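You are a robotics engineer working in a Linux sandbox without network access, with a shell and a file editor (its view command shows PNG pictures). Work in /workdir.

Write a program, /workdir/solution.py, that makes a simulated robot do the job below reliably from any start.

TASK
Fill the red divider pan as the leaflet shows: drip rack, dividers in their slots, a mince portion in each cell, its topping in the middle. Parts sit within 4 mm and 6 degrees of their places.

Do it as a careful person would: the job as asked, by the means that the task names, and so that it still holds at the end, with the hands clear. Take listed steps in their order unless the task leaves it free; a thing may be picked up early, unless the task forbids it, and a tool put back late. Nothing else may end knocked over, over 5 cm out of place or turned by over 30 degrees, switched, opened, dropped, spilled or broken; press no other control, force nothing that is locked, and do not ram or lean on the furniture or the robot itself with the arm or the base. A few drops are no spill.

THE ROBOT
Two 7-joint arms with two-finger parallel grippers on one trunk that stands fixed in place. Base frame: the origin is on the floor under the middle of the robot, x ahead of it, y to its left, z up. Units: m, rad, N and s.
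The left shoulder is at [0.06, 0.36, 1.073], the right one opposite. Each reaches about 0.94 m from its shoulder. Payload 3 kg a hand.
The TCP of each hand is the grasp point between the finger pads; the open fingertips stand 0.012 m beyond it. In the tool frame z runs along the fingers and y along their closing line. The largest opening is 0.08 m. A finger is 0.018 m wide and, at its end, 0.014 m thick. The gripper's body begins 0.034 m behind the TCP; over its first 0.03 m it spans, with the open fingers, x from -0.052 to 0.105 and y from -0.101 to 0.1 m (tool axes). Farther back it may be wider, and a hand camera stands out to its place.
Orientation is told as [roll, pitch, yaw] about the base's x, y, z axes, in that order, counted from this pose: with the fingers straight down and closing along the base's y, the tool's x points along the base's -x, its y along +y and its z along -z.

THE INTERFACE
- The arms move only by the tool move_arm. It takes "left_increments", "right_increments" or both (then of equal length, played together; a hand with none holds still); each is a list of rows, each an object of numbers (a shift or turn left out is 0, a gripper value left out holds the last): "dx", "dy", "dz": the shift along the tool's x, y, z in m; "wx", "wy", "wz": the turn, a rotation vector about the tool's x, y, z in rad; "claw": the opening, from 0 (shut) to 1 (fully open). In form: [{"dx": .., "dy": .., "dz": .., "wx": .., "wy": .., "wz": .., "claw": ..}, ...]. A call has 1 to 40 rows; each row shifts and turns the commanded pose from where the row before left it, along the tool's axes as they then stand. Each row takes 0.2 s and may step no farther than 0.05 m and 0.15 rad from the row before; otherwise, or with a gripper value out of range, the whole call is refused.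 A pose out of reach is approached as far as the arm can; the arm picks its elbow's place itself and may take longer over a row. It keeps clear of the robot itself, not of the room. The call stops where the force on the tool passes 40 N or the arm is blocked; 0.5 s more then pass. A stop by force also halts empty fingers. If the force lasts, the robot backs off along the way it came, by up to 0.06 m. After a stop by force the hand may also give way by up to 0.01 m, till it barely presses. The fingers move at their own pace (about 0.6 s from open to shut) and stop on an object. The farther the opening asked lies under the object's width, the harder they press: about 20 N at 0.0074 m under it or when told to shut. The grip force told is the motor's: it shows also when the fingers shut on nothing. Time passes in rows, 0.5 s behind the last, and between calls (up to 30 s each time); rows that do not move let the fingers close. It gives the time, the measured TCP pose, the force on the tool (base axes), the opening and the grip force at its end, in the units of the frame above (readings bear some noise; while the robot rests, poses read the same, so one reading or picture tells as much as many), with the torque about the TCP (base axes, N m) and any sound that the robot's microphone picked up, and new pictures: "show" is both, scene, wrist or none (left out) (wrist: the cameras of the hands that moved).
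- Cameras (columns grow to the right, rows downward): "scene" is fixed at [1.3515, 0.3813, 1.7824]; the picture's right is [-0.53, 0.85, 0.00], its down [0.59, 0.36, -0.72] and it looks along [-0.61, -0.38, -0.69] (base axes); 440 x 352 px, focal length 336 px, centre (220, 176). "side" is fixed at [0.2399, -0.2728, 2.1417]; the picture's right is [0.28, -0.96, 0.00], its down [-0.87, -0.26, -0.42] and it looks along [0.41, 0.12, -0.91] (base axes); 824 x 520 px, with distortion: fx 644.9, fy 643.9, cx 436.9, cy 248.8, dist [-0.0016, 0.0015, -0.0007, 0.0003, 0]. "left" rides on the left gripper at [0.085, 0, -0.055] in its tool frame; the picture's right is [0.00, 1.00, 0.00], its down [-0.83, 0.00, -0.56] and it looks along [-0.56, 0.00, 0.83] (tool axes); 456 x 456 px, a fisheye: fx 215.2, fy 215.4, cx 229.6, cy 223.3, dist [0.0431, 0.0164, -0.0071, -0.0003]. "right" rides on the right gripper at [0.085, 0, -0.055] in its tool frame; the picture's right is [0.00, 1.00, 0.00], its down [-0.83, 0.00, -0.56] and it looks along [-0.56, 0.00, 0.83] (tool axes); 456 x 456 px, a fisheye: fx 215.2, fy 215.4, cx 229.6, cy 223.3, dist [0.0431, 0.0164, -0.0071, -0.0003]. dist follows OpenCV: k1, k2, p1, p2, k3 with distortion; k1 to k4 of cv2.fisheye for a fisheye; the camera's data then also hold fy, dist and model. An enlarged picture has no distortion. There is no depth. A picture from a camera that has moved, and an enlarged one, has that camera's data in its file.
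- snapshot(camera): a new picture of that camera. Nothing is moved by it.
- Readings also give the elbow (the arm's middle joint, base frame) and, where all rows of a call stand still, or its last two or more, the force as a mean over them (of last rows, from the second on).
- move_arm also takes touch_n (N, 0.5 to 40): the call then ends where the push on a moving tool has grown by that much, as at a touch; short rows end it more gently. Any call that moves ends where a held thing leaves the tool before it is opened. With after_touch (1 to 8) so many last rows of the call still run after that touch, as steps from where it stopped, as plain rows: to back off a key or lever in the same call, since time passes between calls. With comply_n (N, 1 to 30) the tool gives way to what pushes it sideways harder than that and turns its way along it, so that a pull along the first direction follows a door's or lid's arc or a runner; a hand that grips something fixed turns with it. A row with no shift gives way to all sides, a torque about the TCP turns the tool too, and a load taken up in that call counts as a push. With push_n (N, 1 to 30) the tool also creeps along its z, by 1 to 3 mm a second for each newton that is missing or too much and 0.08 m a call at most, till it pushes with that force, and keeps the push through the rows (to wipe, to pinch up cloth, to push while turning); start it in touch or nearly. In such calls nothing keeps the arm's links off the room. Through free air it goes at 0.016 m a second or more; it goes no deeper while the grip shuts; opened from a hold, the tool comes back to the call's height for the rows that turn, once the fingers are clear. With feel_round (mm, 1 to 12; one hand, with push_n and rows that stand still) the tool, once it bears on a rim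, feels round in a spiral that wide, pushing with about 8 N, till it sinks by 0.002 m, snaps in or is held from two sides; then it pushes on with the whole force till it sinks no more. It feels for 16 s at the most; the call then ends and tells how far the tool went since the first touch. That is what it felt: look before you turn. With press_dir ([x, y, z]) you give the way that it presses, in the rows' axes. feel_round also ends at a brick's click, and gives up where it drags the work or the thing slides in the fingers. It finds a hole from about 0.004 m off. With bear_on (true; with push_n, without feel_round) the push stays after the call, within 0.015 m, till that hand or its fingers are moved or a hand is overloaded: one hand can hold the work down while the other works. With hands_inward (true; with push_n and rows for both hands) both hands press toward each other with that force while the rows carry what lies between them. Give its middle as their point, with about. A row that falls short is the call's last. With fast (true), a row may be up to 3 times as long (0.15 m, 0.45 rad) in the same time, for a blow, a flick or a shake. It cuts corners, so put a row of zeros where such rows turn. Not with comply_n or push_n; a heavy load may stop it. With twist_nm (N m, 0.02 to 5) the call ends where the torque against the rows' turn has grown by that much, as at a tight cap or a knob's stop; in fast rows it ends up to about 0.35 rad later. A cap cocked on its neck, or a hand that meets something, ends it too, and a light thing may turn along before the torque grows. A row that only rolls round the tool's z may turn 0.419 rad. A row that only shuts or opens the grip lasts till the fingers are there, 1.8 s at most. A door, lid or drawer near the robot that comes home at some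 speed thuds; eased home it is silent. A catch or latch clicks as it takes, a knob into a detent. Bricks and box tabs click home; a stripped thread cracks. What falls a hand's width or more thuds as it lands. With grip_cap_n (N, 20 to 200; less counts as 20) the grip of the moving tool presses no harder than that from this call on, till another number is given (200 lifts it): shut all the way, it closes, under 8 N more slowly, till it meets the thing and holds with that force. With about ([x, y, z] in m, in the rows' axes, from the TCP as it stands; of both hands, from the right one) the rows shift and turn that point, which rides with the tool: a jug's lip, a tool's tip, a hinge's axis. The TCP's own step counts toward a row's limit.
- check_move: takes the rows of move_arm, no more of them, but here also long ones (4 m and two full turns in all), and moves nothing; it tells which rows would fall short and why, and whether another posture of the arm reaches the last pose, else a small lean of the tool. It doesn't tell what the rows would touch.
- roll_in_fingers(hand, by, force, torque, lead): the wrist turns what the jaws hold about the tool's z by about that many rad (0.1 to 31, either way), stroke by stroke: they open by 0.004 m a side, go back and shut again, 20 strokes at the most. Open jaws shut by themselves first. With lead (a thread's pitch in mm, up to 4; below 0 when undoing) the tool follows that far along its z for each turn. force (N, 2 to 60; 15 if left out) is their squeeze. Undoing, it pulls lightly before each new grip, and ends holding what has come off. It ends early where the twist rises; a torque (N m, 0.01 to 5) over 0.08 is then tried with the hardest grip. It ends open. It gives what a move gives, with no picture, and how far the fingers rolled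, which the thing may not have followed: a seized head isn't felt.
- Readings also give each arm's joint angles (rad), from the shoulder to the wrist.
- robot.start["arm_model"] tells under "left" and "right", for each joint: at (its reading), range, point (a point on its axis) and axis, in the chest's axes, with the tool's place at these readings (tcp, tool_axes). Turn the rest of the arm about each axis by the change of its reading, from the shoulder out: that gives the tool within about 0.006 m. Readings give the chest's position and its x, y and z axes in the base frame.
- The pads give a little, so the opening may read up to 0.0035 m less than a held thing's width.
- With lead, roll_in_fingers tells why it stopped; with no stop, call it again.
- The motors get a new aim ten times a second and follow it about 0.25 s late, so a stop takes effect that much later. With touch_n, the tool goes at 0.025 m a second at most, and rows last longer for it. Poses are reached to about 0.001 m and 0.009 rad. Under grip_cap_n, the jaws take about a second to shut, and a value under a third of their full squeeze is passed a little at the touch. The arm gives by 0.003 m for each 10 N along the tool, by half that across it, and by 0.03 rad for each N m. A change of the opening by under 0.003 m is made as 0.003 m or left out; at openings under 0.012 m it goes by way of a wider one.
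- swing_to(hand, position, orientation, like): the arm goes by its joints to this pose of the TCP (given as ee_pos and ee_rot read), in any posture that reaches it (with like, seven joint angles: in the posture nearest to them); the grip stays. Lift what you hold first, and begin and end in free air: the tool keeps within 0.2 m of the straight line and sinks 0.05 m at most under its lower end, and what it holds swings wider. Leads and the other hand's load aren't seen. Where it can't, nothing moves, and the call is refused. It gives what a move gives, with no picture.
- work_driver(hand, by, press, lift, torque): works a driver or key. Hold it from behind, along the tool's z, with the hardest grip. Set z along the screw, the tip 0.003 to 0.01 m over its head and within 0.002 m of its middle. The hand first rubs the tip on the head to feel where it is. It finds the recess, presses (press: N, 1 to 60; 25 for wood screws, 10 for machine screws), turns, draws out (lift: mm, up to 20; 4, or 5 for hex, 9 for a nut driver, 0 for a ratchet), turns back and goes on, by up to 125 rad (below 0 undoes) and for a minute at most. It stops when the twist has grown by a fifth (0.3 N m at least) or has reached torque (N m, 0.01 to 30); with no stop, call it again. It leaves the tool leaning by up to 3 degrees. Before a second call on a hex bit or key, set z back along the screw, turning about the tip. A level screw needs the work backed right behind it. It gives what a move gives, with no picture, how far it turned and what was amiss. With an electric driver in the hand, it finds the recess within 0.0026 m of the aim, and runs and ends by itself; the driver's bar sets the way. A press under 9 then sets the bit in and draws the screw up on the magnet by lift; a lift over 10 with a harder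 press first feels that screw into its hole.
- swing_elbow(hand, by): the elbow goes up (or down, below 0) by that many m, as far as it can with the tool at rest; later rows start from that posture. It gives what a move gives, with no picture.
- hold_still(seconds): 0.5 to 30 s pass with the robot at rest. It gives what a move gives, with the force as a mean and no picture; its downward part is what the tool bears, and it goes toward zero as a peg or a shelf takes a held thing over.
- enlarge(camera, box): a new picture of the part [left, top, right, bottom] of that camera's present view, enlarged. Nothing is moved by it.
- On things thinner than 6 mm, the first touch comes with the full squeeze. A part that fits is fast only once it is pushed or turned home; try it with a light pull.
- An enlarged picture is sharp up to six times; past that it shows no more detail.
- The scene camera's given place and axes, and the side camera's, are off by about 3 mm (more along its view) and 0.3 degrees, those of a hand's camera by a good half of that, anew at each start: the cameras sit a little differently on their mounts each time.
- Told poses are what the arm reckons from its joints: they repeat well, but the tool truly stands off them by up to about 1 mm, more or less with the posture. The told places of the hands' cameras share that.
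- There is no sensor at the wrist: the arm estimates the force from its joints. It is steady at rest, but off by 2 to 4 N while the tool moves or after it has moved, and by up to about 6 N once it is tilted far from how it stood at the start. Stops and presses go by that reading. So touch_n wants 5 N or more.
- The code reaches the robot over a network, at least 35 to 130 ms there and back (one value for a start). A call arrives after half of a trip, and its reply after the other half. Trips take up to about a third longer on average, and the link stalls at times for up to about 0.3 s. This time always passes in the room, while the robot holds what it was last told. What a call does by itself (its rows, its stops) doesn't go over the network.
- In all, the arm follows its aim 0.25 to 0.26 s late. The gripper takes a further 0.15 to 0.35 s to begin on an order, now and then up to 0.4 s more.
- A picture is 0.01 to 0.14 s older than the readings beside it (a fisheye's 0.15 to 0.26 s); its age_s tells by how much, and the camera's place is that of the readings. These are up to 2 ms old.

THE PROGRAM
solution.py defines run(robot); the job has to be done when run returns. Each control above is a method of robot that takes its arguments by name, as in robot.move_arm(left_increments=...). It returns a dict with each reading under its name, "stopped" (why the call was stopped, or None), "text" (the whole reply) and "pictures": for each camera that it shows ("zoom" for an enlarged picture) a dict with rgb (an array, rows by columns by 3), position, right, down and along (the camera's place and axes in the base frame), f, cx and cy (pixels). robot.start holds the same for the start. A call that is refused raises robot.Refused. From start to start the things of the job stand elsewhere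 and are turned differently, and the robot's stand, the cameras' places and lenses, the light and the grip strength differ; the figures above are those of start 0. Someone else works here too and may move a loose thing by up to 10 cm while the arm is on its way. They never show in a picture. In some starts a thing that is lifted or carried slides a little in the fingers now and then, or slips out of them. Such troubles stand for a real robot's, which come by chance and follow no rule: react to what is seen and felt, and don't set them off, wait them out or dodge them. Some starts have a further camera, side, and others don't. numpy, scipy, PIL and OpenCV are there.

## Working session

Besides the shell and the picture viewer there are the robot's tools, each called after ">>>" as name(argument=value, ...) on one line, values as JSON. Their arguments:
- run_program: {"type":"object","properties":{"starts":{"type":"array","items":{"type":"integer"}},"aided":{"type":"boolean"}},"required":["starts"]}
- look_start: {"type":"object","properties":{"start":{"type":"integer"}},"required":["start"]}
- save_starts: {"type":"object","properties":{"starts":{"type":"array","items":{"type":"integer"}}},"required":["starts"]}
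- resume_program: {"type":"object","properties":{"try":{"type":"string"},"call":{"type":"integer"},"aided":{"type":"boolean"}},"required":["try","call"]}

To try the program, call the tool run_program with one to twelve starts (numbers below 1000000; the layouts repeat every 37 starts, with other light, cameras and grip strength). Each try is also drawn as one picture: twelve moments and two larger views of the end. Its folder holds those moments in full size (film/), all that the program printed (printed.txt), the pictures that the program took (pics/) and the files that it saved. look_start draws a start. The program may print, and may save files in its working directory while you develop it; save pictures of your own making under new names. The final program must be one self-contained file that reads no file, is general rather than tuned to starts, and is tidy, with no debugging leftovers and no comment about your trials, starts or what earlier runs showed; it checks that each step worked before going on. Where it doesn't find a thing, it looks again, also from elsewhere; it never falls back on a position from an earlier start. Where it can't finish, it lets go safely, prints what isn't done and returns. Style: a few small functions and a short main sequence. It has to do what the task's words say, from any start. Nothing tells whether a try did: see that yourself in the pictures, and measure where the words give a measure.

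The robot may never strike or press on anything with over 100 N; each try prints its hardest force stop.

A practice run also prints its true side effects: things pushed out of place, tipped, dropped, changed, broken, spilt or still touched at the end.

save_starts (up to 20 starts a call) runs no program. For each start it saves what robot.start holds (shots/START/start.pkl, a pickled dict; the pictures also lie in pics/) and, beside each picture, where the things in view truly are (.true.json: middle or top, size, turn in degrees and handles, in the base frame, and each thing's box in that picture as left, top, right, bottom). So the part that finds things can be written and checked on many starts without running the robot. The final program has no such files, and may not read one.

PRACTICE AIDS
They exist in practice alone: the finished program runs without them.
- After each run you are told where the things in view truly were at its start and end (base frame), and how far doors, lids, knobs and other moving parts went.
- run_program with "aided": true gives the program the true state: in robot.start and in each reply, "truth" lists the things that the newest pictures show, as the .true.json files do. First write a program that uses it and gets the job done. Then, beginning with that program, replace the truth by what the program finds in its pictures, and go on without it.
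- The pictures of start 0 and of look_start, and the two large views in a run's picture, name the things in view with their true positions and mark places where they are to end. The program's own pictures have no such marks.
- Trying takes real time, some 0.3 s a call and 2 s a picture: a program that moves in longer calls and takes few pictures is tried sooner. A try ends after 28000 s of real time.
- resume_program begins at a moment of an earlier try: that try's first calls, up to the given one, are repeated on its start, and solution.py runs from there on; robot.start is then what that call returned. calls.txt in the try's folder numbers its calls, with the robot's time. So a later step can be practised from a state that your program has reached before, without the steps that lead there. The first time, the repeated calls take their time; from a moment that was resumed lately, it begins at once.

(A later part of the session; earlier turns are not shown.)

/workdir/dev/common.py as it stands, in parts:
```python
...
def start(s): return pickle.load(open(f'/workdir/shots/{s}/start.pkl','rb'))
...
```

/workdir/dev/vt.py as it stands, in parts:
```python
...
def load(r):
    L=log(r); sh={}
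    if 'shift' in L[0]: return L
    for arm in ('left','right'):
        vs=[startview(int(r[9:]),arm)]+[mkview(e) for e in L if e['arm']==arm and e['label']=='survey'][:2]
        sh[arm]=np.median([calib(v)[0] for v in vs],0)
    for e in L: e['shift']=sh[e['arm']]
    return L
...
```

View /workdir/out/ends051.png

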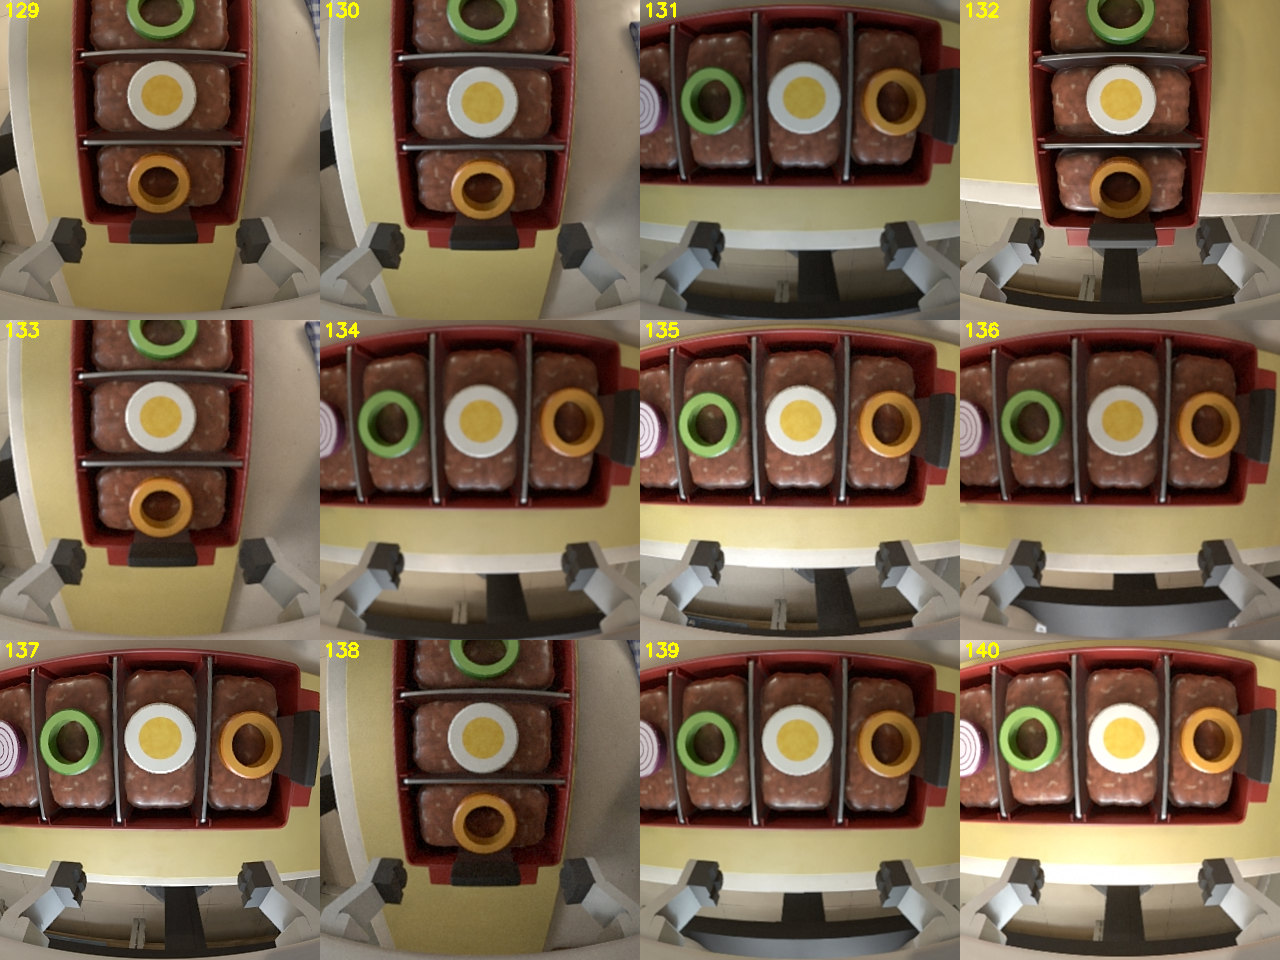

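View /workdir/out/leaflets.png

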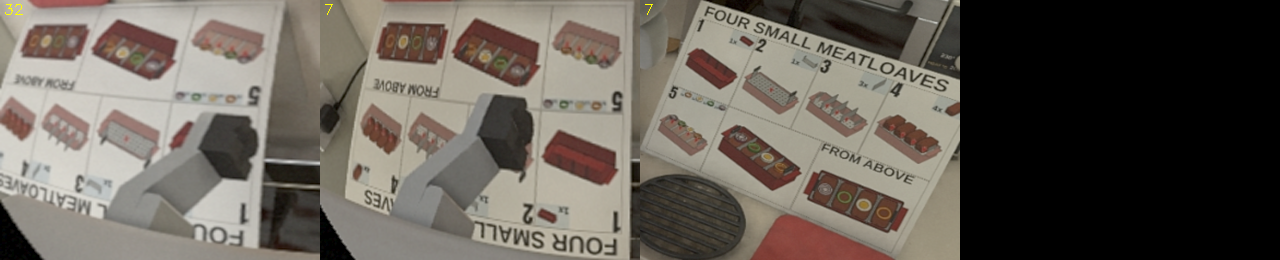

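```bash
cd /workdir && head -30 runs/051_start131/calls.txt | cut -c1-220; for s in $(seq 129 140); do echo "== $s"; grep -n -i "thud\|left the\|slip\|sound\|blocked\|refus" runs/051_start$s/calls.txt | cut -c1-200 | head; done; cat dev/slips.py
```

```text
1 3.8 s move_arm
2 7.6 s move_arm
3 9.2 s move_arm
4 11.9 s move_arm
5 13.5 s move_arm
6 20.3 s move_arm
7 21.9 s move_arm
8 27.2 s move_arm
9 31.2 s move_arm
10 32.8 s move_arm
11 58.9 s move_arm
12 63.3 s move_arm
13 64.9 s move_arm
14 66.2 s move_arm
15 67.7 s move_arm
16 68.9 s move_arm
17 69.7 s move_arm
18 71.6 s move_arm
19 72.6 s move_arm
20 73.9 s move_arm
21 74.9 s move_arm
22 82.1 s move_arm
23 83.7 s move_arm
24 87.4 s move_arm
25 89.0 s move_arm
26 91.8 s move_arm
27 93.4 s move_arm
28 95.2 s move_arm
29 96.8 s move_arm
30 98.5 s move_arm
== 129
== 130
== 131
== 132
== 133
== 134
== 135
== 136
== 137
== 138
== 139
== 140
import glob,re,sys
for f in sorted(glob.glob('runs/0[12]*/notes.txt')):
    if int(f[5:8])<int(sys.argv[1]): continue
    L=open(f).read().split('\n'); o=[]; kind=None; fresh=False
    for l in L:
        w=l.split()
        if len(w)<2: continue
        if w[1]=='pre': kind=w[3][0]
        if w[1]=='pinch': fresh=True
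        if w[1]=='LOST': o.append(kind+':OUT'); fresh=False
        if w[1]=='held' and fresh and 'err' in l:
            b=[eval(x) for x in re.findall(r'\[.*?\]',l)]; z=b[2][2]-b[0][2]; fresh=False
            o.append(kind+(':%.0f'%z if abs(z)>2.1 else ''))
    print(f[5:16],' '.join(o))
```

```bash
cd /workdir && cat runs/051_start131/pics/$(ls runs/051_start131/pics | grep json | sed -n 8p); cat > dev/trail.py <<'EOF'
import sys,glob,json,re,numpy as np
for d in sorted(glob.glob(f'/workdir/runs/{sys.argv[1]}_start*')):
    seq=[]
    for f in sorted(glob.glob(d+'/pics/*.json')):
        n=int(f.split('/')[-1][:3]); j=json.load(open(f))
        if n==0: continue
        h=j['position'][2]-.922
        c='z' if 'zoom' in f else 'S' if abs(h-.3)<.004 else 'H' if abs(h-.21)<.003 else 'i' if abs(h-.19)<.003 else '.'
        seq.append((n,c))
    s=''.join(c for _,c in seq)
    print(d[-3:],s,[ (m.group()[0],seq[m.start()][0]) for m in re.finditer('HHHH|SSSS|z',s)][1:])
EOF
python dev/trail.py 051
```

```text
{"position": [0.7145, -0.2615, 1.2209], "right": [-1.0, 0.0013, -0.002], "down": [0.0007, 0.957, 0.2902], "along": [0.0023, 0.2902, -0.957], "f": 215.2, "cx": 229.6, "cy": 223.3, "fy": 215.4, "dist": [0.0431, 0.0164, -0.0071, -0.0003], "model": "fisheye", "age_s": 0.25}129 SSSS..i..i..i..i..i.Hiii.HiiiHHHH..ii..i..i.ii..iiiii [('H', 196)]
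130 SSSS..i..i..i..i..ii.SSSS..i..iiHHHH..ii..ii..i..ii..iiiii [('S', 141), ('H', 196)]
131 SSSS.iHHHH..i..i..i..i..ii..i.SSSS..i..i..ii..i..i..ii..i..iiiii [('H', 35), ('S', 184)]
132 SSSS.ii..i..i.iHHHH..i.iHHHH..ii.SSSS....iiHHHH..ii..ii..Hi....i..ii..iiii [('H', 100), ('H', 145), ('S', 186), ('H', 244)]
133 SSSS..i..i..i..i..ii.SSSS..i.HiiHHHH..ii..ii..i..i..iiii [('S', 138), ('H', 192)]
134 SSSS..i..i..i.SSSSHHHH..i.iHHHH..ii.SSSS..i..i..i..ii..ii..i..iiii [('S', 96), ('H', 109), ('H', 154), ('S', 201)]
135 SSSS..i..i..i..i..i.Hi..iiHHHH..ii....i..i..i..iiiii [('H', 174)]
136 SSSS..i..i..i..i.Hii..ii..i..ii..ii..ii..ii..iiii []
137 SSSS..i..i..i..i..i....i.HiiiiHHHH..i..i..i..i..iiiii [('H', 212)]
138 SSSS..i..i..i..i.Hi..i..i..ii...i..i..i..iiii []
139 SSSS..i..i..i..i..i..ii..i.Hiii...i..i..i..iiii []
140 SSSS..i..i..i..i..ii..iiHHHH..iiiHHHH..ii..ii..ii..i..iiiii [('H', 171), ('H', 213)]
```

```bash
cd /workdir && python - <<'EOF'
import glob,cv2,numpy as np
H=[(129,196),(130,196),(131,35),(132,100),(132,145),(132,244),(133,192),(134,109),(134,154),(135,174),(137,212),(140,171),(140,213)]
rows=[]
for s,n in H:
    fs=sorted(f for f in glob.glob(f'runs/051_start{s}/pics/*.png'))
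    i=[k for k,f in enumerate(fs) if int(f.split('/')[-1][:3])==n][0]
    r=[]
    for k in (i-3,i-2,i+1):
        im=cv2.imread(fs[k])[40:400,48:408]; im=cv2.resize((255*(im/255.)**.75).astype(np.uint8),(250,250),interpolation=cv2.INTER_AREA)
        cv2.putText(im,f'{s} {fs[k].split("/")[-1][:3]}',(3,16),0,.55,(0,255,255),2); r.append(im)
    rows.append(np.hstack(r))
rows.append(np.zeros_like(rows[0]))
cv2.imwrite('out/hunts051.png',np.vstack([np.hstack(rows[i:i+2]) for i in range(0,14,2)]))
EOF
```

```text
(no output)
```

View /workdir/out/hunts051.png

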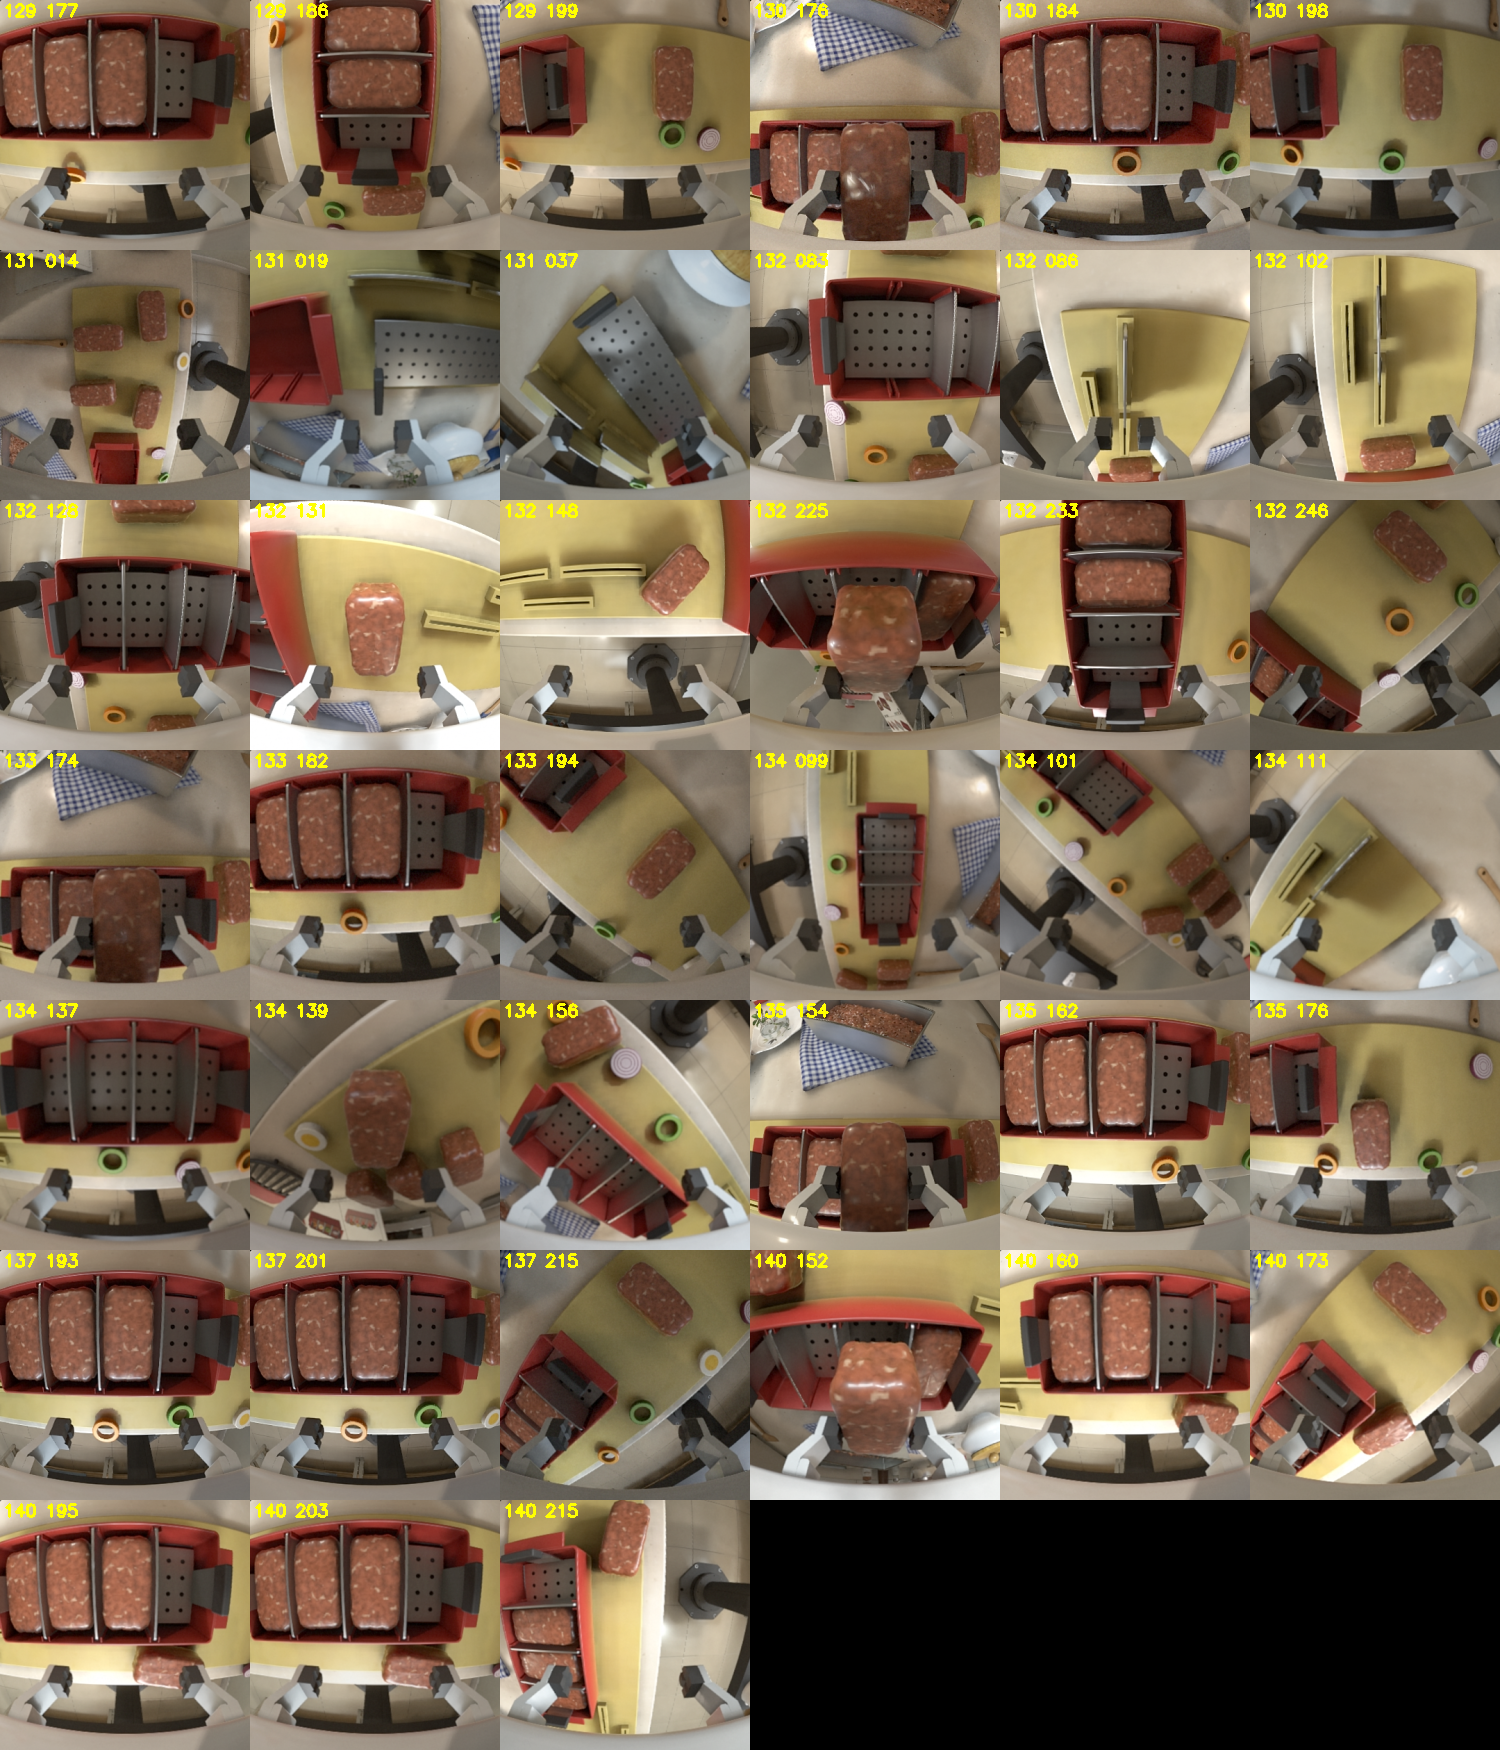

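>>> run_program(starts=[141,142,143,144,145,146,147,148,149,150,151,152])

```text
start 141: the program ran to its end; ended at 694 s after 295 calls; force stops 0; side effects: none; picture: runs/053_start141/film.png
truly, at the start (base frame, m): red divider pan middle [0.747, 0.044, 0.953], turned -90.0 degrees; drip rack middle [0.771, 0.319, 0.964], turned -90.0 degrees; pan divider middle [0.679, 0.374, 0.946], turned -90.0 degrees; pan divider middle [0.679, 0.239, 0.946], turned -90.0 degrees; pan divider middle [0.636, 0.309, 0.946], turned -90.0 degrees; mince portion middle [0.772, -0.143, 0.943], turned -88.0 degrees; onion slice middle [0.704, -0.287, 0.927], turned 44.0 degrees; mince portion middle [0.772, -0.219, 0.943], turned -93.0 degrees; green pepper ring middle [0.618, 0.062, 0.927], turned -21.0 degrees; mince portion middle [0.651, -0.378, 0.943], turned 13.0 degrees; boiled egg slice middle [0.596, -0.209, 0.922], turned -59.0 degrees; mince portion middle [0.817, -0.32, 0.943], turned -137.0 degrees; orange pepper ring middle [0.642, -0.131, 0.927], turned 161.0 degrees; long yellow board middle [0.722, 0.019, 0.922], turned -90.0 degrees; bamboo lid middle [0.968, 0.353, 1.014], turned -85.0 degrees; white pot middle [0.964, 0.353, 0.955], turned -90.0 degrees
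truly, at the end (base frame, m): red divider pan middle [0.74, 0.044, 0.953], turned -91.0 degrees; drip rack middle [0.739, 0.043, 0.968], turned 90.0 degrees; pan divider middle [0.74, -0.011, 0.959], turned 0.0 degrees; pan divider middle [0.741, 0.097, 0.959], turned -1.0 degrees; pan divider middle [0.741, 0.043, 0.959], turned 0.0 degrees; mince portion middle [0.739, -0.037, 0.956], turned -90.0 degrees; onion slice middle [0.74, 0.125, 0.982], turned 72.0 degrees; mince portion middle [0.739, 0.07, 0.956], turned -91.0 degrees; green pepper ring middle [0.74, 0.071, 0.982], turned -98.0 degrees; mince portion middle [0.739, 0.014, 0.956], turned 89.0 degrees; boiled egg slice middle [0.738, 0.015, 0.982], turned 7.0 degrees; mince portion middle [0.739, 0.124, 0.956], turned -91.0 degrees; orange pepper ring middle [0.74, -0.038, 0.982], turned -168.0 degrees; trivet middle [0.675, -0.58, 0.919], turned -85.0 degrees
truly, parts that move: top drawer slides from 0 (shut) to 475 (open) mm: 0 at the start, 0 to 0 on the way, 0 at the end

start 142: the program ran to its end; ended at 587 s after 279 calls; force stops 0; side effects: none; picture: runs/053_start142/film.png
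truly, at the start (base frame, m): red divider pan middle [0.68, 0.138, 0.953], turned -30.0 degrees; drip rack middle [0.715, 0.41, 0.964], turned -90.0 degrees; pan divider middle [0.623, 0.465, 0.946], turned -90.0 degrees; pan divider middle [0.623, 0.33, 0.946], turned -90.0 degrees; pan divider middle [0.58, 0.4, 0.946], turned -90.0 degrees; mince portion middle [0.583, -0.042, 0.943], turned 158.0 degrees; onion slice middle [0.541, -0.154, 0.922], turned -33.0 degrees; mince portion middle [0.785, -0.082, 0.941], turned -134.0 degrees; green pepper ring middle [0.629, -0.205, 0.927], turned -115.0 degrees; mince portion middle [0.715, -0.204, 0.943], turned -89.0 degrees; boiled egg slice middle [0.67, -0.021, 0.927], turned 89.0 degrees; mince portion middle [0.67, -0.325, 0.94], turned -16.0 degrees; orange pepper ring middle [0.605, -0.128, 0.927], turned -90.0 degrees; long yellow board middle [0.665, 0.11, 0.922], turned -90.0 degrees; trivet middle [0.625, -0.48, 0.919], turned -85.0 degrees; bamboo lid middle [0.918, 0.452, 1.014], turned -85.0 degrees
truly, at the end (base frame, m): red divider pan middle [0.676, 0.132, 0.953], turned -29.0 degrees; drip rack middle [0.676, 0.131, 0.968], turned 150.0 degrees; pan divider middle [0.724, 0.106, 0.959], turned -119.0 degrees; pan divider middle [0.629, 0.16, 0.959], turned -120.0 degrees; pan divider middle [0.676, 0.133, 0.959], turned -119.0 degrees; mince portion middle [0.604, 0.172, 0.956], turned 150.0 degrees; onion slice middle [0.604, 0.172, 0.982], turned 104.0 degrees; mince portion middle [0.7, 0.117, 0.956], turned -29.0 degrees; green pepper ring middle [0.652, 0.145, 0.982], turned -101.0 degrees; mince portion middle [0.653, 0.145, 0.956], turned -30.0 degrees; boiled egg slice middle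 [0.699, 0.117, 0.982], turned 134.0 degrees; mince portion middle [0.748, 0.092, 0.956], turned 151.0 degrees; orange pepper ring middle [0.747, 0.091, 0.982], turned -30.0 degrees; trivet middle [0.625, -0.48, 0.919], turned -85.0 degrees

start 143: the program ran to its end; ended at 740 s after 321 calls; force stops 0; side effects: none; picture: runs/053_start143/film.png
truly, at the start (base frame, m): red divider pan middle [0.736, 0.053, 0.953], turned -100.0 degrees; drip rack middle [0.71, 0.386, 0.964], turned -89.0 degrees; pan divider middle [0.617, 0.44, 0.946], turned -89.0 degrees; pan divider middle [0.619, 0.305, 0.946], turned -89.0 degrees; pan divider middle [0.575, 0.374, 0.946], turned -89.0 degrees; mince portion middle [0.563, 0.08, 0.943], turned -154.0 degrees; onion slice middle [0.571, -0.25, 0.927], turned 99.0 degrees; mince portion middle [0.793, -0.162, 0.94], turned 86.0 degrees; green pepper ring middle [0.595, -0.032, 0.927], turned -29.0 degrees; mince portion middle [0.719, -0.228, 0.943], turned -88.0 degrees; boiled egg slice middle [0.607, -0.316, 0.927], turned 96.0 degrees; mince portion middle [0.72, -0.304, 0.943], turned -90.0 degrees; orange pepper ring middle [0.543, -0.155, 0.922], turned -84.0 degrees; long yellow board middle [0.664, 0.085, 0.922], turned -89.0 degrees; trivet middle [0.625, -0.53, 0.919], turned -85.0 degrees
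truly, at the end (base frame, m): red divider pan middle [0.735, 0.055, 0.953], turned -100.0 degrees; drip rack middle [0.735, 0.054, 0.968], turned -100.0 degrees; pan divider middle [0.726, 0.0, 0.959], turned -10.0 degrees; pan divider middle [0.745, 0.108, 0.959], turned -10.0 degrees; pan divider middle [0.736, 0.054, 0.959], turned -10.0 degrees; mince portion middle [0.748, 0.135, 0.956], turned -100.0 degrees; onion slice middle [0.749, 0.136, 0.982], turned -120.0 degrees; mince portion middle [0.74, 0.082, 0.956], turned 80.0 degrees; green pepper ring middle [0.739, 0.082, 0.982], turned -100.0 degrees; mince portion middle [0.73, 0.027, 0.956], turned 80.0 degrees; boiled egg slice middle [0.731, 0.027, 0.982], turned -138.0 degrees; mince portion middle [0.721, -0.026, 0.956], turned -100.0 degrees; orange pepper ring middle [0.72, -0.026, 0.982], turned -3.0 degrees; trivet middle [0.625, -0.53, 0.919], turned -85.0 degrees

start 144: the program ran to its end; ended at 617 s after 285 calls; force stops 0; side effects: none; picture: runs/053_start144/film.png
truly, at the start (base frame, m): red divider pan middle [0.64, 0.085, 0.953], turned -90.0 degrees; drip rack middle [0.665, 0.36, 0.964], turned -90.0 degrees; pan divider middle [0.573, 0.415, 0.946], turned -90.0 degrees; pan divider middle [0.573, 0.28, 0.946], turned -90.0 degrees; pan divider middle [0.53, 0.35, 0.946], turned -90.0 degrees; mince portion middle [0.665, -0.102, 0.943], turned -88.0 degrees; onion slice middle [0.49, -0.209, 0.922], turned -65.0 degrees; mince portion middle [0.665, -0.178, 0.943], turned -93.0 degrees; green pepper ring middle [0.495, -0.102, 0.923], turned 35.0 degrees; mince portion middle [0.665, -0.254, 0.943], turned -89.0 degrees; boiled egg slice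 middle [0.509, -0.372, 0.923], turned 92.0 degrees; mince portion middle [0.665, -0.33, 0.943], turned -91.0 degrees; orange pepper ring middle [0.496, 0.0, 0.924], turned 121.0 degrees; long yellow board middle [0.615, 0.06, 0.922], turned -90.0 degrees; trivet middle [0.575, -0.53, 0.919], turned -85.0 degrees
truly, at the end (base frame, m): red divider pan middle [0.647, 0.085, 0.953], turned -90.0 degrees; drip rack middle [0.648, 0.086, 0.968], turned -90.0 degrees; pan divider middle [0.647, 0.031, 0.959], turned 0.0 degrees; pan divider middle [0.647, 0.14, 0.959], turned 0.0 degrees; pan divider middle [0.647, 0.085, 0.959], turned -1.0 degrees; mince portion middle [0.646, 0.005, 0.956], turned -90.0 degrees; onion slice middle [0.649, 0.168, 0.982], turned -155.0 degrees; mince portion middle [0.648, 0.167, 0.956], turned 90.0 degrees; green pepper ring middle [0.648, 0.113, 0.982], turned 94.0 degrees; mince portion middle [0.648, 0.114, 0.956], turned -90.0 degrees; boiled egg slice middle [0.648, 0.059, 0.982], turned -103.0 degrees; mince portion middle [0.647, 0.059, 0.956], turned -90.0 degrees; orange pepper ring middle [0.647, 0.005, 0.982], turned 51.0 degrees; trivet middle [0.575, -0.53, 0.919], turned -85.0 degrees
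truly, parts that move: right base cupboard door turns from 0 (shut) to 108 (open) degrees: 0 at the start, 0 to 0 on the way, 0 at the end; top drawer slides from 0 (shut) to 475 (open) mm: 0 at the start, 0 to 0 on the way, 0 at the end

start 145: the program ran to its end; ended at 539 s after 269 calls; force stops 0; side effects: none; picture: runs/053_start145/film.png
truly, at the start (base frame, m): red divider pan middle [0.632, 0.248, 0.953], turned -91.0 degrees; drip rack middle [0.66, 0.615, 0.96], turned -108.0 degrees; pan divider middle [0.568, 0.579, 0.946], turned -91.0 degrees; pan divider middle [0.567, 0.444, 0.946], turned -91.0 degrees; pan divider middle [0.524, 0.514, 0.946], turned -91.0 degrees; mince portion middle [0.703, 0.059, 0.943], turned 97.0 degrees; onion slice middle [0.551, -0.059, 0.927], turned 142.0 degrees; mince portion middle [0.654, -0.015, 0.943], turned -94.0 degrees; green pepper ring middle [0.555, 0.039, 0.927], turned -60.0 degrees; mince portion middle [0.654, -0.091, 0.943], turned -90.0 degrees; boiled egg slice middle [0.521, -0.151, 0.927], turned 7.0 degrees; mince portion middle [0.653, -0.167, 0.943], turned -92.0 degrees; orange pepper ring middle [0.508, 0.161, 0.927], turned 97.0 degrees; long yellow board middle [0.606, 0.224, 0.922], turned -91.0 degrees; trivet middle [0.575, -0.38, 0.919], turned -85.0 degrees; wooden spatula middle [0.89, -0.11, 0.916], turned -6.0 degrees
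truly, at the end (base frame, m): red divider pan middle [0.638, 0.248, 0.953], turned -91.0 degrees; drip rack middle [0.639, 0.247, 0.968], turned -91.0 degrees; pan divider middle [0.636, 0.193, 0.959], turned -1.0 degrees; pan divider middle [0.638, 0.302, 0.959], turned -1.0 degrees; pan divider middle [0.637, 0.247, 0.959], turned -1.0 degrees; mince portion middle [0.638, 0.327, 0.956], turned 89.0 degrees; onion slice middle [0.639, 0.33, 0.982], turned 143.0 degrees; mince portion middle [0.638, 0.274, 0.956], turned -91.0 degrees; green pepper ring middle [0.637, 0.275, 0.982], turned -77.0 degrees; mince portion middle [0.638, 0.218, 0.956], turned -91.0 degrees; boiled egg slice middle [0.638, 0.218, 0.982], turned 5.0 degrees; mince portion middle [0.635, 0.167, 0.956], turned 89.0 degrees; orange pepper ring middle [0.636, 0.165, 0.982], turned 22.0 degrees; trivet middle [0.575, -0.38, 0.919], turned -85.0 degrees; dial middle [0.54, -0.73, 0.958], turned to 0.0 degrees (shut 0.0, open 355.0); kitchen timer middle [0.54, -0.73, 0.927], turned -105.0 degrees
truly, parts that move: dial turns from 0 (shut) to 355 (open) degrees: 0 at the start, 0 to 0 on the way, 0 at the end

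start 146: the program ran to its end; ended at 778 s after 331 calls; force stops 0; side effects: lp green broken; picture: runs/053_start146/film.png
truly, at the start (base frame, m): red divider pan middle [0.74, 0.135, 0.953], turned -90.0 degrees; drip rack middle [0.765, 0.41, 0.964], turned -90.0 degrees; pan divider middle [0.673, 0.465, 0.946], turned -90.0 degrees; pan divider middle [0.673, 0.33, 0.946], turned -90.0 degrees; pan divider middle [0.63, 0.4, 0.946], turned -90.0 degrees; mince portion middle [0.765, -0.052, 0.943], turned -88.0 degrees; onion slice middle [0.629, -0.201, 0.927], turned 159.0 degrees; mince portion middle [0.765, -0.128, 0.943], turned -93.0 degrees; green pepper ring middle [0.601, 0.156, 0.926], turned 63.0 degrees; mince portion middle [0.765, -0.204, 0.943], turned -89.0 degrees; boiled egg slice middle [0.631, -0.02, 0.927], turned 171.0 degrees; mince portion middle [0.765, -0.28, 0.943], turned -91.0 degrees; orange pepper ring middle [0.633, 0.058, 0.927], turned -12.0 degrees; long yellow board middle [0.715, 0.11, 0.922], turned -90.0 degrees
truly, at the end (base frame, m): red divider pan middle [0.735, 0.132, 0.953], turned -91.0 degrees; drip rack middle [0.735, 0.131, 0.968], turned 89.0 degrees; pan divider middle [0.736, 0.077, 0.959], turned 0.0 degrees; pan divider middle [0.737, 0.186, 0.959], turned -1.0 degrees; pan divider middle [0.736, 0.131, 0.959], turned -1.0 degrees; mince portion middle [0.734, 0.051, 0.956], turned -91.0 degrees; onion slice middle [0.736, 0.215, 0.982], turned 116.0 degrees; mince portion middle [0.735, 0.213, 0.956], turned -91.0 degrees; green pepper ring middle [0.736, 0.159, 0.982], turned -35.0 degrees; mince portion middle [0.735, 0.158, 0.956], turned -90.0 degrees; boiled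 egg slice middle [0.734, 0.103, 0.982], turned -172.0 degrees; mince portion middle [0.734, 0.104, 0.956], turned -91.0 degrees; orange pepper ring middle [0.734, 0.05, 0.982], turned -103.0 degrees; trivet middle [0.675, -0.48, 0.919], turned -85.0 degrees

start 147: the program ran to its end; ended at 569 s after 270 calls; force stops 0; side effects: none; picture: runs/053_start147/film.png
truly, at the start (base frame, m): red divider pan middle [0.69, 0.235, 0.953], turned -90.0 degrees; drip rack middle [0.715, 0.51, 0.964], turned -90.0 degrees; pan divider middle [0.623, 0.565, 0.946], turned -90.0 degrees; pan divider middle [0.623, 0.43, 0.946], turned -90.0 degrees; pan divider middle [0.58, 0.5, 0.946], turned -90.0 degrees; mince portion middle [0.794, 0.028, 0.938], turned 167.0 degrees; onion slice middle [0.577, -0.066, 0.927], turned 155.0 degrees; mince portion middle [0.68, -0.024, 0.943], turned 87.0 degrees; green pepper ring middle [0.564, 0.134, 0.927], turned 84.0 degrees; mince portion middle [0.715, -0.104, 0.943], turned -89.0 degrees; boiled egg slice middle [0.561, -0.195, 0.927], turned 30.0 degrees; mince portion middle [0.715, -0.18, 0.943], turned -91.0 degrees; orange pepper ring middle [0.564, 0.005, 0.927], turned 100.0 degrees; long yellow board middle [0.665, 0.21, 0.922], turned -90.0 degrees
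truly, at the end (base frame, m): red divider pan middle [0.696, 0.235, 0.953], turned -90.0 degrees; drip rack middle [0.696, 0.235, 0.968], turned -89.0 degrees; pan divider middle [0.695, 0.18, 0.959], turned 0.0 degrees; pan divider middle [0.695, 0.289, 0.959], turned 1.0 degrees; pan divider middle [0.695, 0.235, 0.959], turned 0.0 degrees; mince portion middle [0.696, 0.153, 0.956], turned -89.0 degrees; onion slice middle [0.695, 0.316, 0.982], turned 154.0 degrees; mince portion middle [0.694, 0.315, 0.956], turned 91.0 degrees; green pepper ring middle [0.696, 0.263, 0.982], turned 22.0 degrees; mince portion middle [0.695, 0.262, 0.956], turned 90.0 degrees; boiled egg slice middle [0.696, 0.207, 0.982], turned 30.0 degrees; mince portion middle [0.696, 0.207, 0.956], turned -90.0 degrees; orange pepper ring middle [0.696, 0.152, 0.982], turned 87.0 degrees; trivet middle [0.625, -0.38, 0.919], turned -85.0 degrees; dial middle [0.59, -0.73, 0.958], turned to 0.0 degrees (shut 0.0, open 355.0); kitchen timer middle [0.59, -0.73, 0.927], turned -105.0 degrees
truly, parts that move: dial turns from 0 (shut) to 355 (open) degrees: 0 at the start, 0 to 0 on the way, 0 at the end; top drawer slides from 0 (shut) to 475 (open) mm: 0 at the start, 0 to 0 on the way, 0 at the end

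start 148: the program ran to its end; ended at 673 s after 281 calls; force stops 0; side effects: none; picture: runs/053_start148/film.png
truly, at the start (base frame, m): red divider pan middle [0.74, 0.135, 0.953], turned -90.0 degrees; drip rack middle [0.765, 0.41, 0.964], turned -90.0 degrees; pan divider middle [0.673, 0.465, 0.946], turned -90.0 degrees; pan divider middle [0.673, 0.33, 0.946], turned -90.0 degrees; pan divider middle [0.63, 0.4, 0.946], turned -90.0 degrees; mince portion middle [0.765, -0.052, 0.943], turned -88.0 degrees; onion slice middle [0.685, -0.214, 0.927], turned -7.0 degrees; mince portion middle [0.765, -0.128, 0.943], turned -93.0 degrees; green pepper ring middle [0.632, 0.203, 0.927], turned 77.0 degrees; mince portion middle [0.647, -0.112, 0.943], turned 96.0 degrees; boiled egg slice middle [0.627, -0.318, 0.924], turned -17.0 degrees; mince portion middle [0.765, -0.28, 0.943], turned -91.0 degrees; orange pepper ring middle [0.632, 0.104, 0.927], turned 108.0 degrees; long yellow board middle [0.715, 0.11, 0.922], turned -90.0 degrees
truly, at the end (base frame, m): red divider pan middle [0.737, 0.134, 0.953], turned -90.0 degrees; drip rack middle [0.738, 0.133, 0.968], turned -90.0 degrees; pan divider middle [0.737, 0.08, 0.959], turned 0.0 degrees; pan divider middle [0.737, 0.188, 0.959], turned 0.0 degrees; pan divider middle [0.737, 0.134, 0.959], turned 0.0 degrees; mince portion middle [0.737, 0.053, 0.956], turned -90.0 degrees; onion slice middle [0.737, 0.217, 0.982], turned -66.0 degrees; mince portion middle [0.735, 0.161, 0.956], turned -90.0 degrees; green pepper ring middle [0.736, 0.162, 0.982], turned 0.0 degrees; mince portion middle [0.736, 0.215, 0.956], turned 90.0 degrees; boiled egg slice middle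 [0.737, 0.106, 0.982], turned 132.0 degrees; mince portion middle [0.735, 0.106, 0.956], turned -91.0 degrees; orange pepper ring middle [0.736, 0.051, 0.982], turned 31.0 degrees; trivet middle [0.675, -0.48, 0.919], turned -85.0 degrees
truly, parts that move: top drawer slides from 0 (shut) to 475 (open) mm: 0 at the start, 0 to 0 on the way, 0 at the end

start 149: the program ran to its end; ended at 689 s after 300 calls; force stops 0; side effects: none; picture: runs/053_start149/film.png
truly, at the start (base frame, m): red divider pan middle [0.685, 0.068, 0.953], turned 91.0 degrees; drip rack middle [0.793, 0.43, 0.96], turned 108.0 degrees; pan divider middle [0.673, 0.415, 0.946], turned -90.0 degrees; pan divider middle [0.673, 0.28, 0.946], turned -90.0 degrees; pan divider middle [0.63, 0.35, 0.946], turned -90.0 degrees; mince portion middle [0.765, -0.102, 0.943], turned -88.0 degrees; onion slice middle [0.679, -0.298, 0.927], turned 159.0 degrees; mince portion middle [0.765, -0.178, 0.943], turned -93.0 degrees; green pepper ring middle [0.798, 0.113, 0.927], turned 128.0 degrees; mince portion middle [0.765, -0.254, 0.943], turned -89.0 degrees; boiled egg slice middle [0.591, -0.264, 0.922], turned -17.0 degrees; mince portion middle [0.765, -0.33, 0.943], turned -91.0 degrees; orange pepper ring middle [0.797, -0.037, 0.927], turned -37.0 degrees; long yellow board middle [0.715, 0.06, 0.922], turned -90.0 degrees
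truly, at the end (base frame, m): red divider pan middle [0.681, 0.066, 0.953], turned 91.0 degrees; drip rack middle [0.682, 0.066, 0.968], turned 91.0 degrees; pan divider middle [0.683, 0.011, 0.959], turned 1.0 degrees; pan divider middle [0.679, 0.12, 0.959], turned 1.0 degrees; pan divider middle [0.682, 0.066, 0.959], turned 1.0 degrees; mince portion middle [0.677, 0.147, 0.956], turned -90.0 degrees; onion slice middle [0.678, 0.148, 0.982], turned -154.0 degrees; mince portion middle [0.68, 0.093, 0.956], turned -89.0 degrees; green pepper ring middle [0.68, 0.094, 0.982], turned -156.0 degrees; mince portion middle [0.681, 0.037, 0.956], turned -89.0 degrees; boiled egg slice middle [0.682, 0.038, 0.982], turned 46.0 degrees; mince portion middle [0.678, -0.016, 0.956], turned -89.0 degrees; orange pepper ring middle [0.682, -0.017, 0.982], turned -81.0 degrees; trivet middle [0.675, -0.53, 0.919], turned -85.0 degrees

start 150: the program ran to its end; ended at 719 s after 316 calls; force stops 0; side effects: none; picture: runs/053_start150/film.png
truly, at the start (base frame, m): red divider pan middle [0.69, 0.085, 0.953], turned -90.0 degrees; drip rack middle [0.744, 0.389, 0.964], turned -109.0 degrees; pan divider middle [0.623, 0.415, 0.946], turned -90.0 degrees; pan divider middle [0.623, 0.28, 0.946], turned -90.0 degrees; pan divider middle [0.58, 0.35, 0.946], turned -90.0 degrees; mince portion middle [0.715, -0.102, 0.943], turned -88.0 degrees; onion slice middle [0.591, -0.174, 0.927], turned 150.0 degrees; mince portion middle [0.715, -0.178, 0.943], turned -93.0 degrees; green pepper ring middle [0.548, -0.018, 0.924], turned -159.0 degrees; mince portion middle [0.715, -0.254, 0.943], turned -89.0 degrees; boiled egg slice middle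 [0.573, -0.315, 0.927], turned -95.0 degrees; mince portion middle [0.715, -0.33, 0.943], turned -91.0 degrees; orange pepper ring middle [0.57, 0.057, 0.927], turned -86.0 degrees; bamboo lid middle [0.918, 0.402, 1.014], turned -85.0 degrees; long yellow board middle [0.665, 0.06, 0.922], turned -90.0 degrees
truly, at the end (base frame, m): red divider pan middle [0.688, 0.082, 0.953], turned -90.0 degrees; drip rack middle [0.69, 0.082, 0.968], turned -90.0 degrees; pan divider middle [0.689, 0.027, 0.959], turned 0.0 degrees; pan divider middle [0.688, 0.136, 0.959], turned 0.0 degrees; pan divider middle [0.689, 0.082, 0.959], turned 0.0 degrees; mince portion middle [0.688, 0.001, 0.956], turned -90.0 degrees; onion slice middle [0.689, 0.164, 0.982], turned 148.0 degrees; mince portion middle [0.689, 0.162, 0.956], turned 90.0 degrees; green pepper ring middle [0.688, 0.108, 0.982], turned 139.0 degrees; mince portion middle [0.688, 0.109, 0.956], turned -91.0 degrees; boiled egg slice middle [0.689, 0.053, 0.982], turned -50.0 degrees; mince portion middle [0.687, 0.054, 0.956], turned 89.0 degrees; orange pepper ring middle [0.688, -0.002, 0.982], turned -162.0 degrees; trivet middle [0.625, -0.53, 0.919], turned -85.0 degrees
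truly, parts that move: right base cupboard door turns from 0 (shut) to 108 (open) degrees: 0 at the start, 0 to 0 on the way, 0 at the end

start 151: the program ran to its end; ended at 733 s after 292 calls; force stops 0; side effects: none; picture: runs/053_start151/film.png
truly, at the start (base frame, m): red divider pan middle [0.79, 0.085, 0.953], turned -90.0 degrees; drip rack middle [0.845, 0.45, 0.96], turned -108.0 degrees; pan divider middle [0.723, 0.415, 0.946], turned -90.0 degrees; pan divider middle [0.723, 0.28, 0.946], turned -90.0 degrees; pan divider middle [0.68, 0.35, 0.946], turned -90.0 degrees; mince portion middle [0.896, -0.087, 0.937], turned -9.0 degrees; onion slice middle [0.669, -0.284, 0.927], turned -14.0 degrees; mince portion middle [0.815, -0.178, 0.943], turned -93.0 degrees; green pepper ring middle [0.705, -0.102, 0.927], turned -90.0 degrees; mince portion middle [0.848, -0.28, 0.943], turned 34.0 degrees; boiled egg slice middle [0.642, -0.084, 0.923], turned 9.0 degrees; mince portion middle [0.674, -0.382, 0.937], turned 82.0 degrees; orange pepper ring middle [0.676, -0.168, 0.927], turned 20.0 degrees; long yellow board middle [0.765, 0.06, 0.922], turned -90.0 degrees; trivet middle [0.725, -0.53, 0.919], turned -85.0 degrees
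truly, at the end (base frame, m): red divider pan middle [0.786, 0.084, 0.953], turned -91.0 degrees; drip rack middle [0.786, 0.085, 0.968], turned 89.0 degrees; pan divider middle [0.786, 0.03, 0.959], turned 179.0 degrees; pan divider middle [0.789, 0.139, 0.959], turned -1.0 degrees; pan divider middle [0.787, 0.084, 0.959], turned -1.0 degrees; mince portion middle [0.784, 0.003, 0.956], turned -90.0 degrees; onion slice middle [0.789, 0.166, 0.982], turned 105.0 degrees; mince portion middle [0.789, 0.166, 0.956], turned -91.0 degrees; green pepper ring middle [0.788, 0.112, 0.982], turned -166.0 degrees; mince portion middle [0.787, 0.113, 0.956], turned 89.0 degrees; boiled egg slice middle [0.786, 0.057, 0.982], turned 112.0 degrees; mince portion middle [0.785, 0.057, 0.956], turned -92.0 degrees; orange pepper ring middle [0.784, 0.002, 0.982], turned 4.0 degrees
truly, parts that move: top drawer slides from 0 (shut) to 475 (open) mm: 0 at the start, 0 to 0 on the way, 0 at the end; right base cupboard door turns from 0 (shut) to 108 (open) degrees: 0 at the start, 0 to 0 on the way, 0 at the end

start 152: the program ran to its end; ended at 669 s after 330 calls; force stops 0; side effects: none; picture: runs/053_start152/film.png
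truly, at the start (base frame, m): red divider pan middle [0.566, 0.032, 0.953], turned 178.0 degrees; drip rack middle [0.615, 0.36, 0.964], turned -90.0 degrees; pan divider middle [0.523, 0.415, 0.946], turned -90.0 degrees; pan divider middle [0.523, 0.28, 0.946], turned -90.0 degrees; pan divider middle [0.48, 0.35, 0.946], turned -90.0 degrees; mince portion middle [0.615, -0.102, 0.943], turned -88.0 degrees; onion slice middle [0.505, -0.254, 0.927], turned -90.0 degrees; mince portion middle [0.56, -0.18, 0.943], turned 107.0 degrees; green pepper ring middle [0.486, -0.068, 0.927], turned 12.0 degrees; mince portion middle [0.615, -0.254, 0.943], turned -89.0 degrees; boiled egg slice middle [0.461, -0.33, 0.927], turned 38.0 degrees; mince portion middle [0.615, -0.33, 0.943], turned -91.0 degrees; orange pepper ring middle [0.44, -0.199, 0.922], turned -82.0 degrees; long yellow board middle [0.565, 0.06, 0.922], turned -90.0 degrees; loaf tin middle [0.874, 0.07, 0.948], turned -118.0 degrees; meatloaf mix middle [0.874, 0.071, 0.934]
truly, at the end (base frame, m): red divider pan middle [0.567, 0.023, 0.953], turned 178.0 degrees; drip rack middle [0.567, 0.022, 0.968], turned 178.0 degrees; pan divider middle [0.621, 0.022, 0.959], turned -92.0 degrees; pan divider middle [0.513, 0.025, 0.959], turned -92.0 degrees; pan divider middle [0.566, 0.024, 0.959], turned -92.0 degrees; mince portion middle [0.485, 0.026, 0.956], turned -3.0 degrees; onion slice middle [0.482, 0.026, 0.982], turned -157.0 degrees; mince portion middle [0.539, 0.024, 0.956], turned 178.0 degrees; green pepper ring middle [0.539, 0.025, 0.982], turned 106.0 degrees; mince portion middle [0.594, 0.022, 0.956], turned -2.0 degrees; boiled egg slice middle [0.595, 0.022, 0.982],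 turned -22.0 degrees; mince portion middle [0.648, 0.019, 0.956], turned -2.0 degrees; orange pepper ring middle [0.649, 0.021, 0.982], turned -80.0 degrees; trivet middle [0.525, -0.53, 0.919], turned -85.0 degrees
truly, parts that move: top drawer slides from 0 (shut) to 475 (open) mm: 0 at the start, 0 to 0 on the way, 0 at the end
```

```bash
cd /workdir && python dev/trail.py 053; for s in $(seq 141 152); do cat runs/053_start$s/printed.txt; done; python - <<'EOF'
import glob,cv2,numpy as np
fs=sorted(f for f in glob.glob('runs/053_start146/pics/*.png'))
print([f.split('/')[-1][:-4] for f in fs])
ims=[]
for f in fs[-24:]:
    im=cv2.imread(f)[40:400,48:408]; im=cv2.resize((255*(im/255.)**.75).astype(np.uint8),(250,250),interpolation=cv2.INTER_AREA)
    cv2.putText(im,f.split("/")[-1][:-4],(3,16),0,.55,(0,255,255),2); ims.append(im)
cv2.imwrite('out/p146.png',np.vstack([np.hstack(ims[i:i+6]) for i in range(0,24,6)]))
EOF
```

```text
141 SSSS..i..i..i..i..ii..ii..iiHHHH..ii..ii..i..i..iiii [('H', 198)]
142 SSSS..i..i..i..i..ii..i..i..ii..ii..i..i..iiiii []
143 SSSS..i..i..i..i..ii..i..iii..ii..ii..ii..ii..iiiii []
144 SSSS..i..i..i..i.Hi..ii..iiHHHH.iii..i....i..i...Siii [('H', 185)]
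145 SSSS..i..i..i..i.iii..ii..i.Hi..i..i..ii..iiiii []
146 SSSS.SSSS..i..i..i..i..ii.Hi..iiiHHHH..S.ii...i..ii..i..iiiii [('S', 22), ('H', 205)]
147 SSSS.SSSS..i..i..i..i..ii..i.Hi.HHHH..ii..i..i..i..iiii [('S', 17), ('H', 185)]
148 SSSS..i..i..i..i.iii.Hi..iiiiHHHH..i..i..i..i..iiiii [('H', 203)]
149 SSSS..i..i..i..i..iii..ii..S.i..ii..ii..i..i..iiiii []
150 SSSS..i..i..i..i..i..iii..iiiiHHHH..ii..i..i..i..iiiii [('H', 216)]
151 SSSS..i..i..i.Hi..i.Hii..ii.HHHH..ii.Hi..i..i..iiiii [('H', 198)]
152 SSSS..i..i..i..i.iii..ii..i..ii..ii..i.SSSS..i..i..SSSS..iiii [('S', 272), ('S', 335)]
['000_left', '000_right', '000_scene', '000_side', '004_left', '006_left', '010_left', '014_right', '019_left', '022_left', '025_left', '028_left', '032_right', '037_left', '045_left', '056_left', '058_left', '066_left', '079_left', '081_left', '088_left', '100_left', '102_left', '109_left', '120_left', '123_left', '130_left', '140_left', '148_left', '152_right', '159_right', '167_right', '169_right', '177_right', '184_right', '193_left', '196_left', '205_right', '207_right', '209_right', '211_right', '214_right', '221_right', '223_right', '227_right', '236_right', '248_left', '251_left', '253_left', '260_left', '270_left', '272_left', '279_left', '287_left', '307_left', '310_left', '317_left', '324_left', '326_left', '340_left', '349_left', '367_left', '369_left', '371_left', '373_left']
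```

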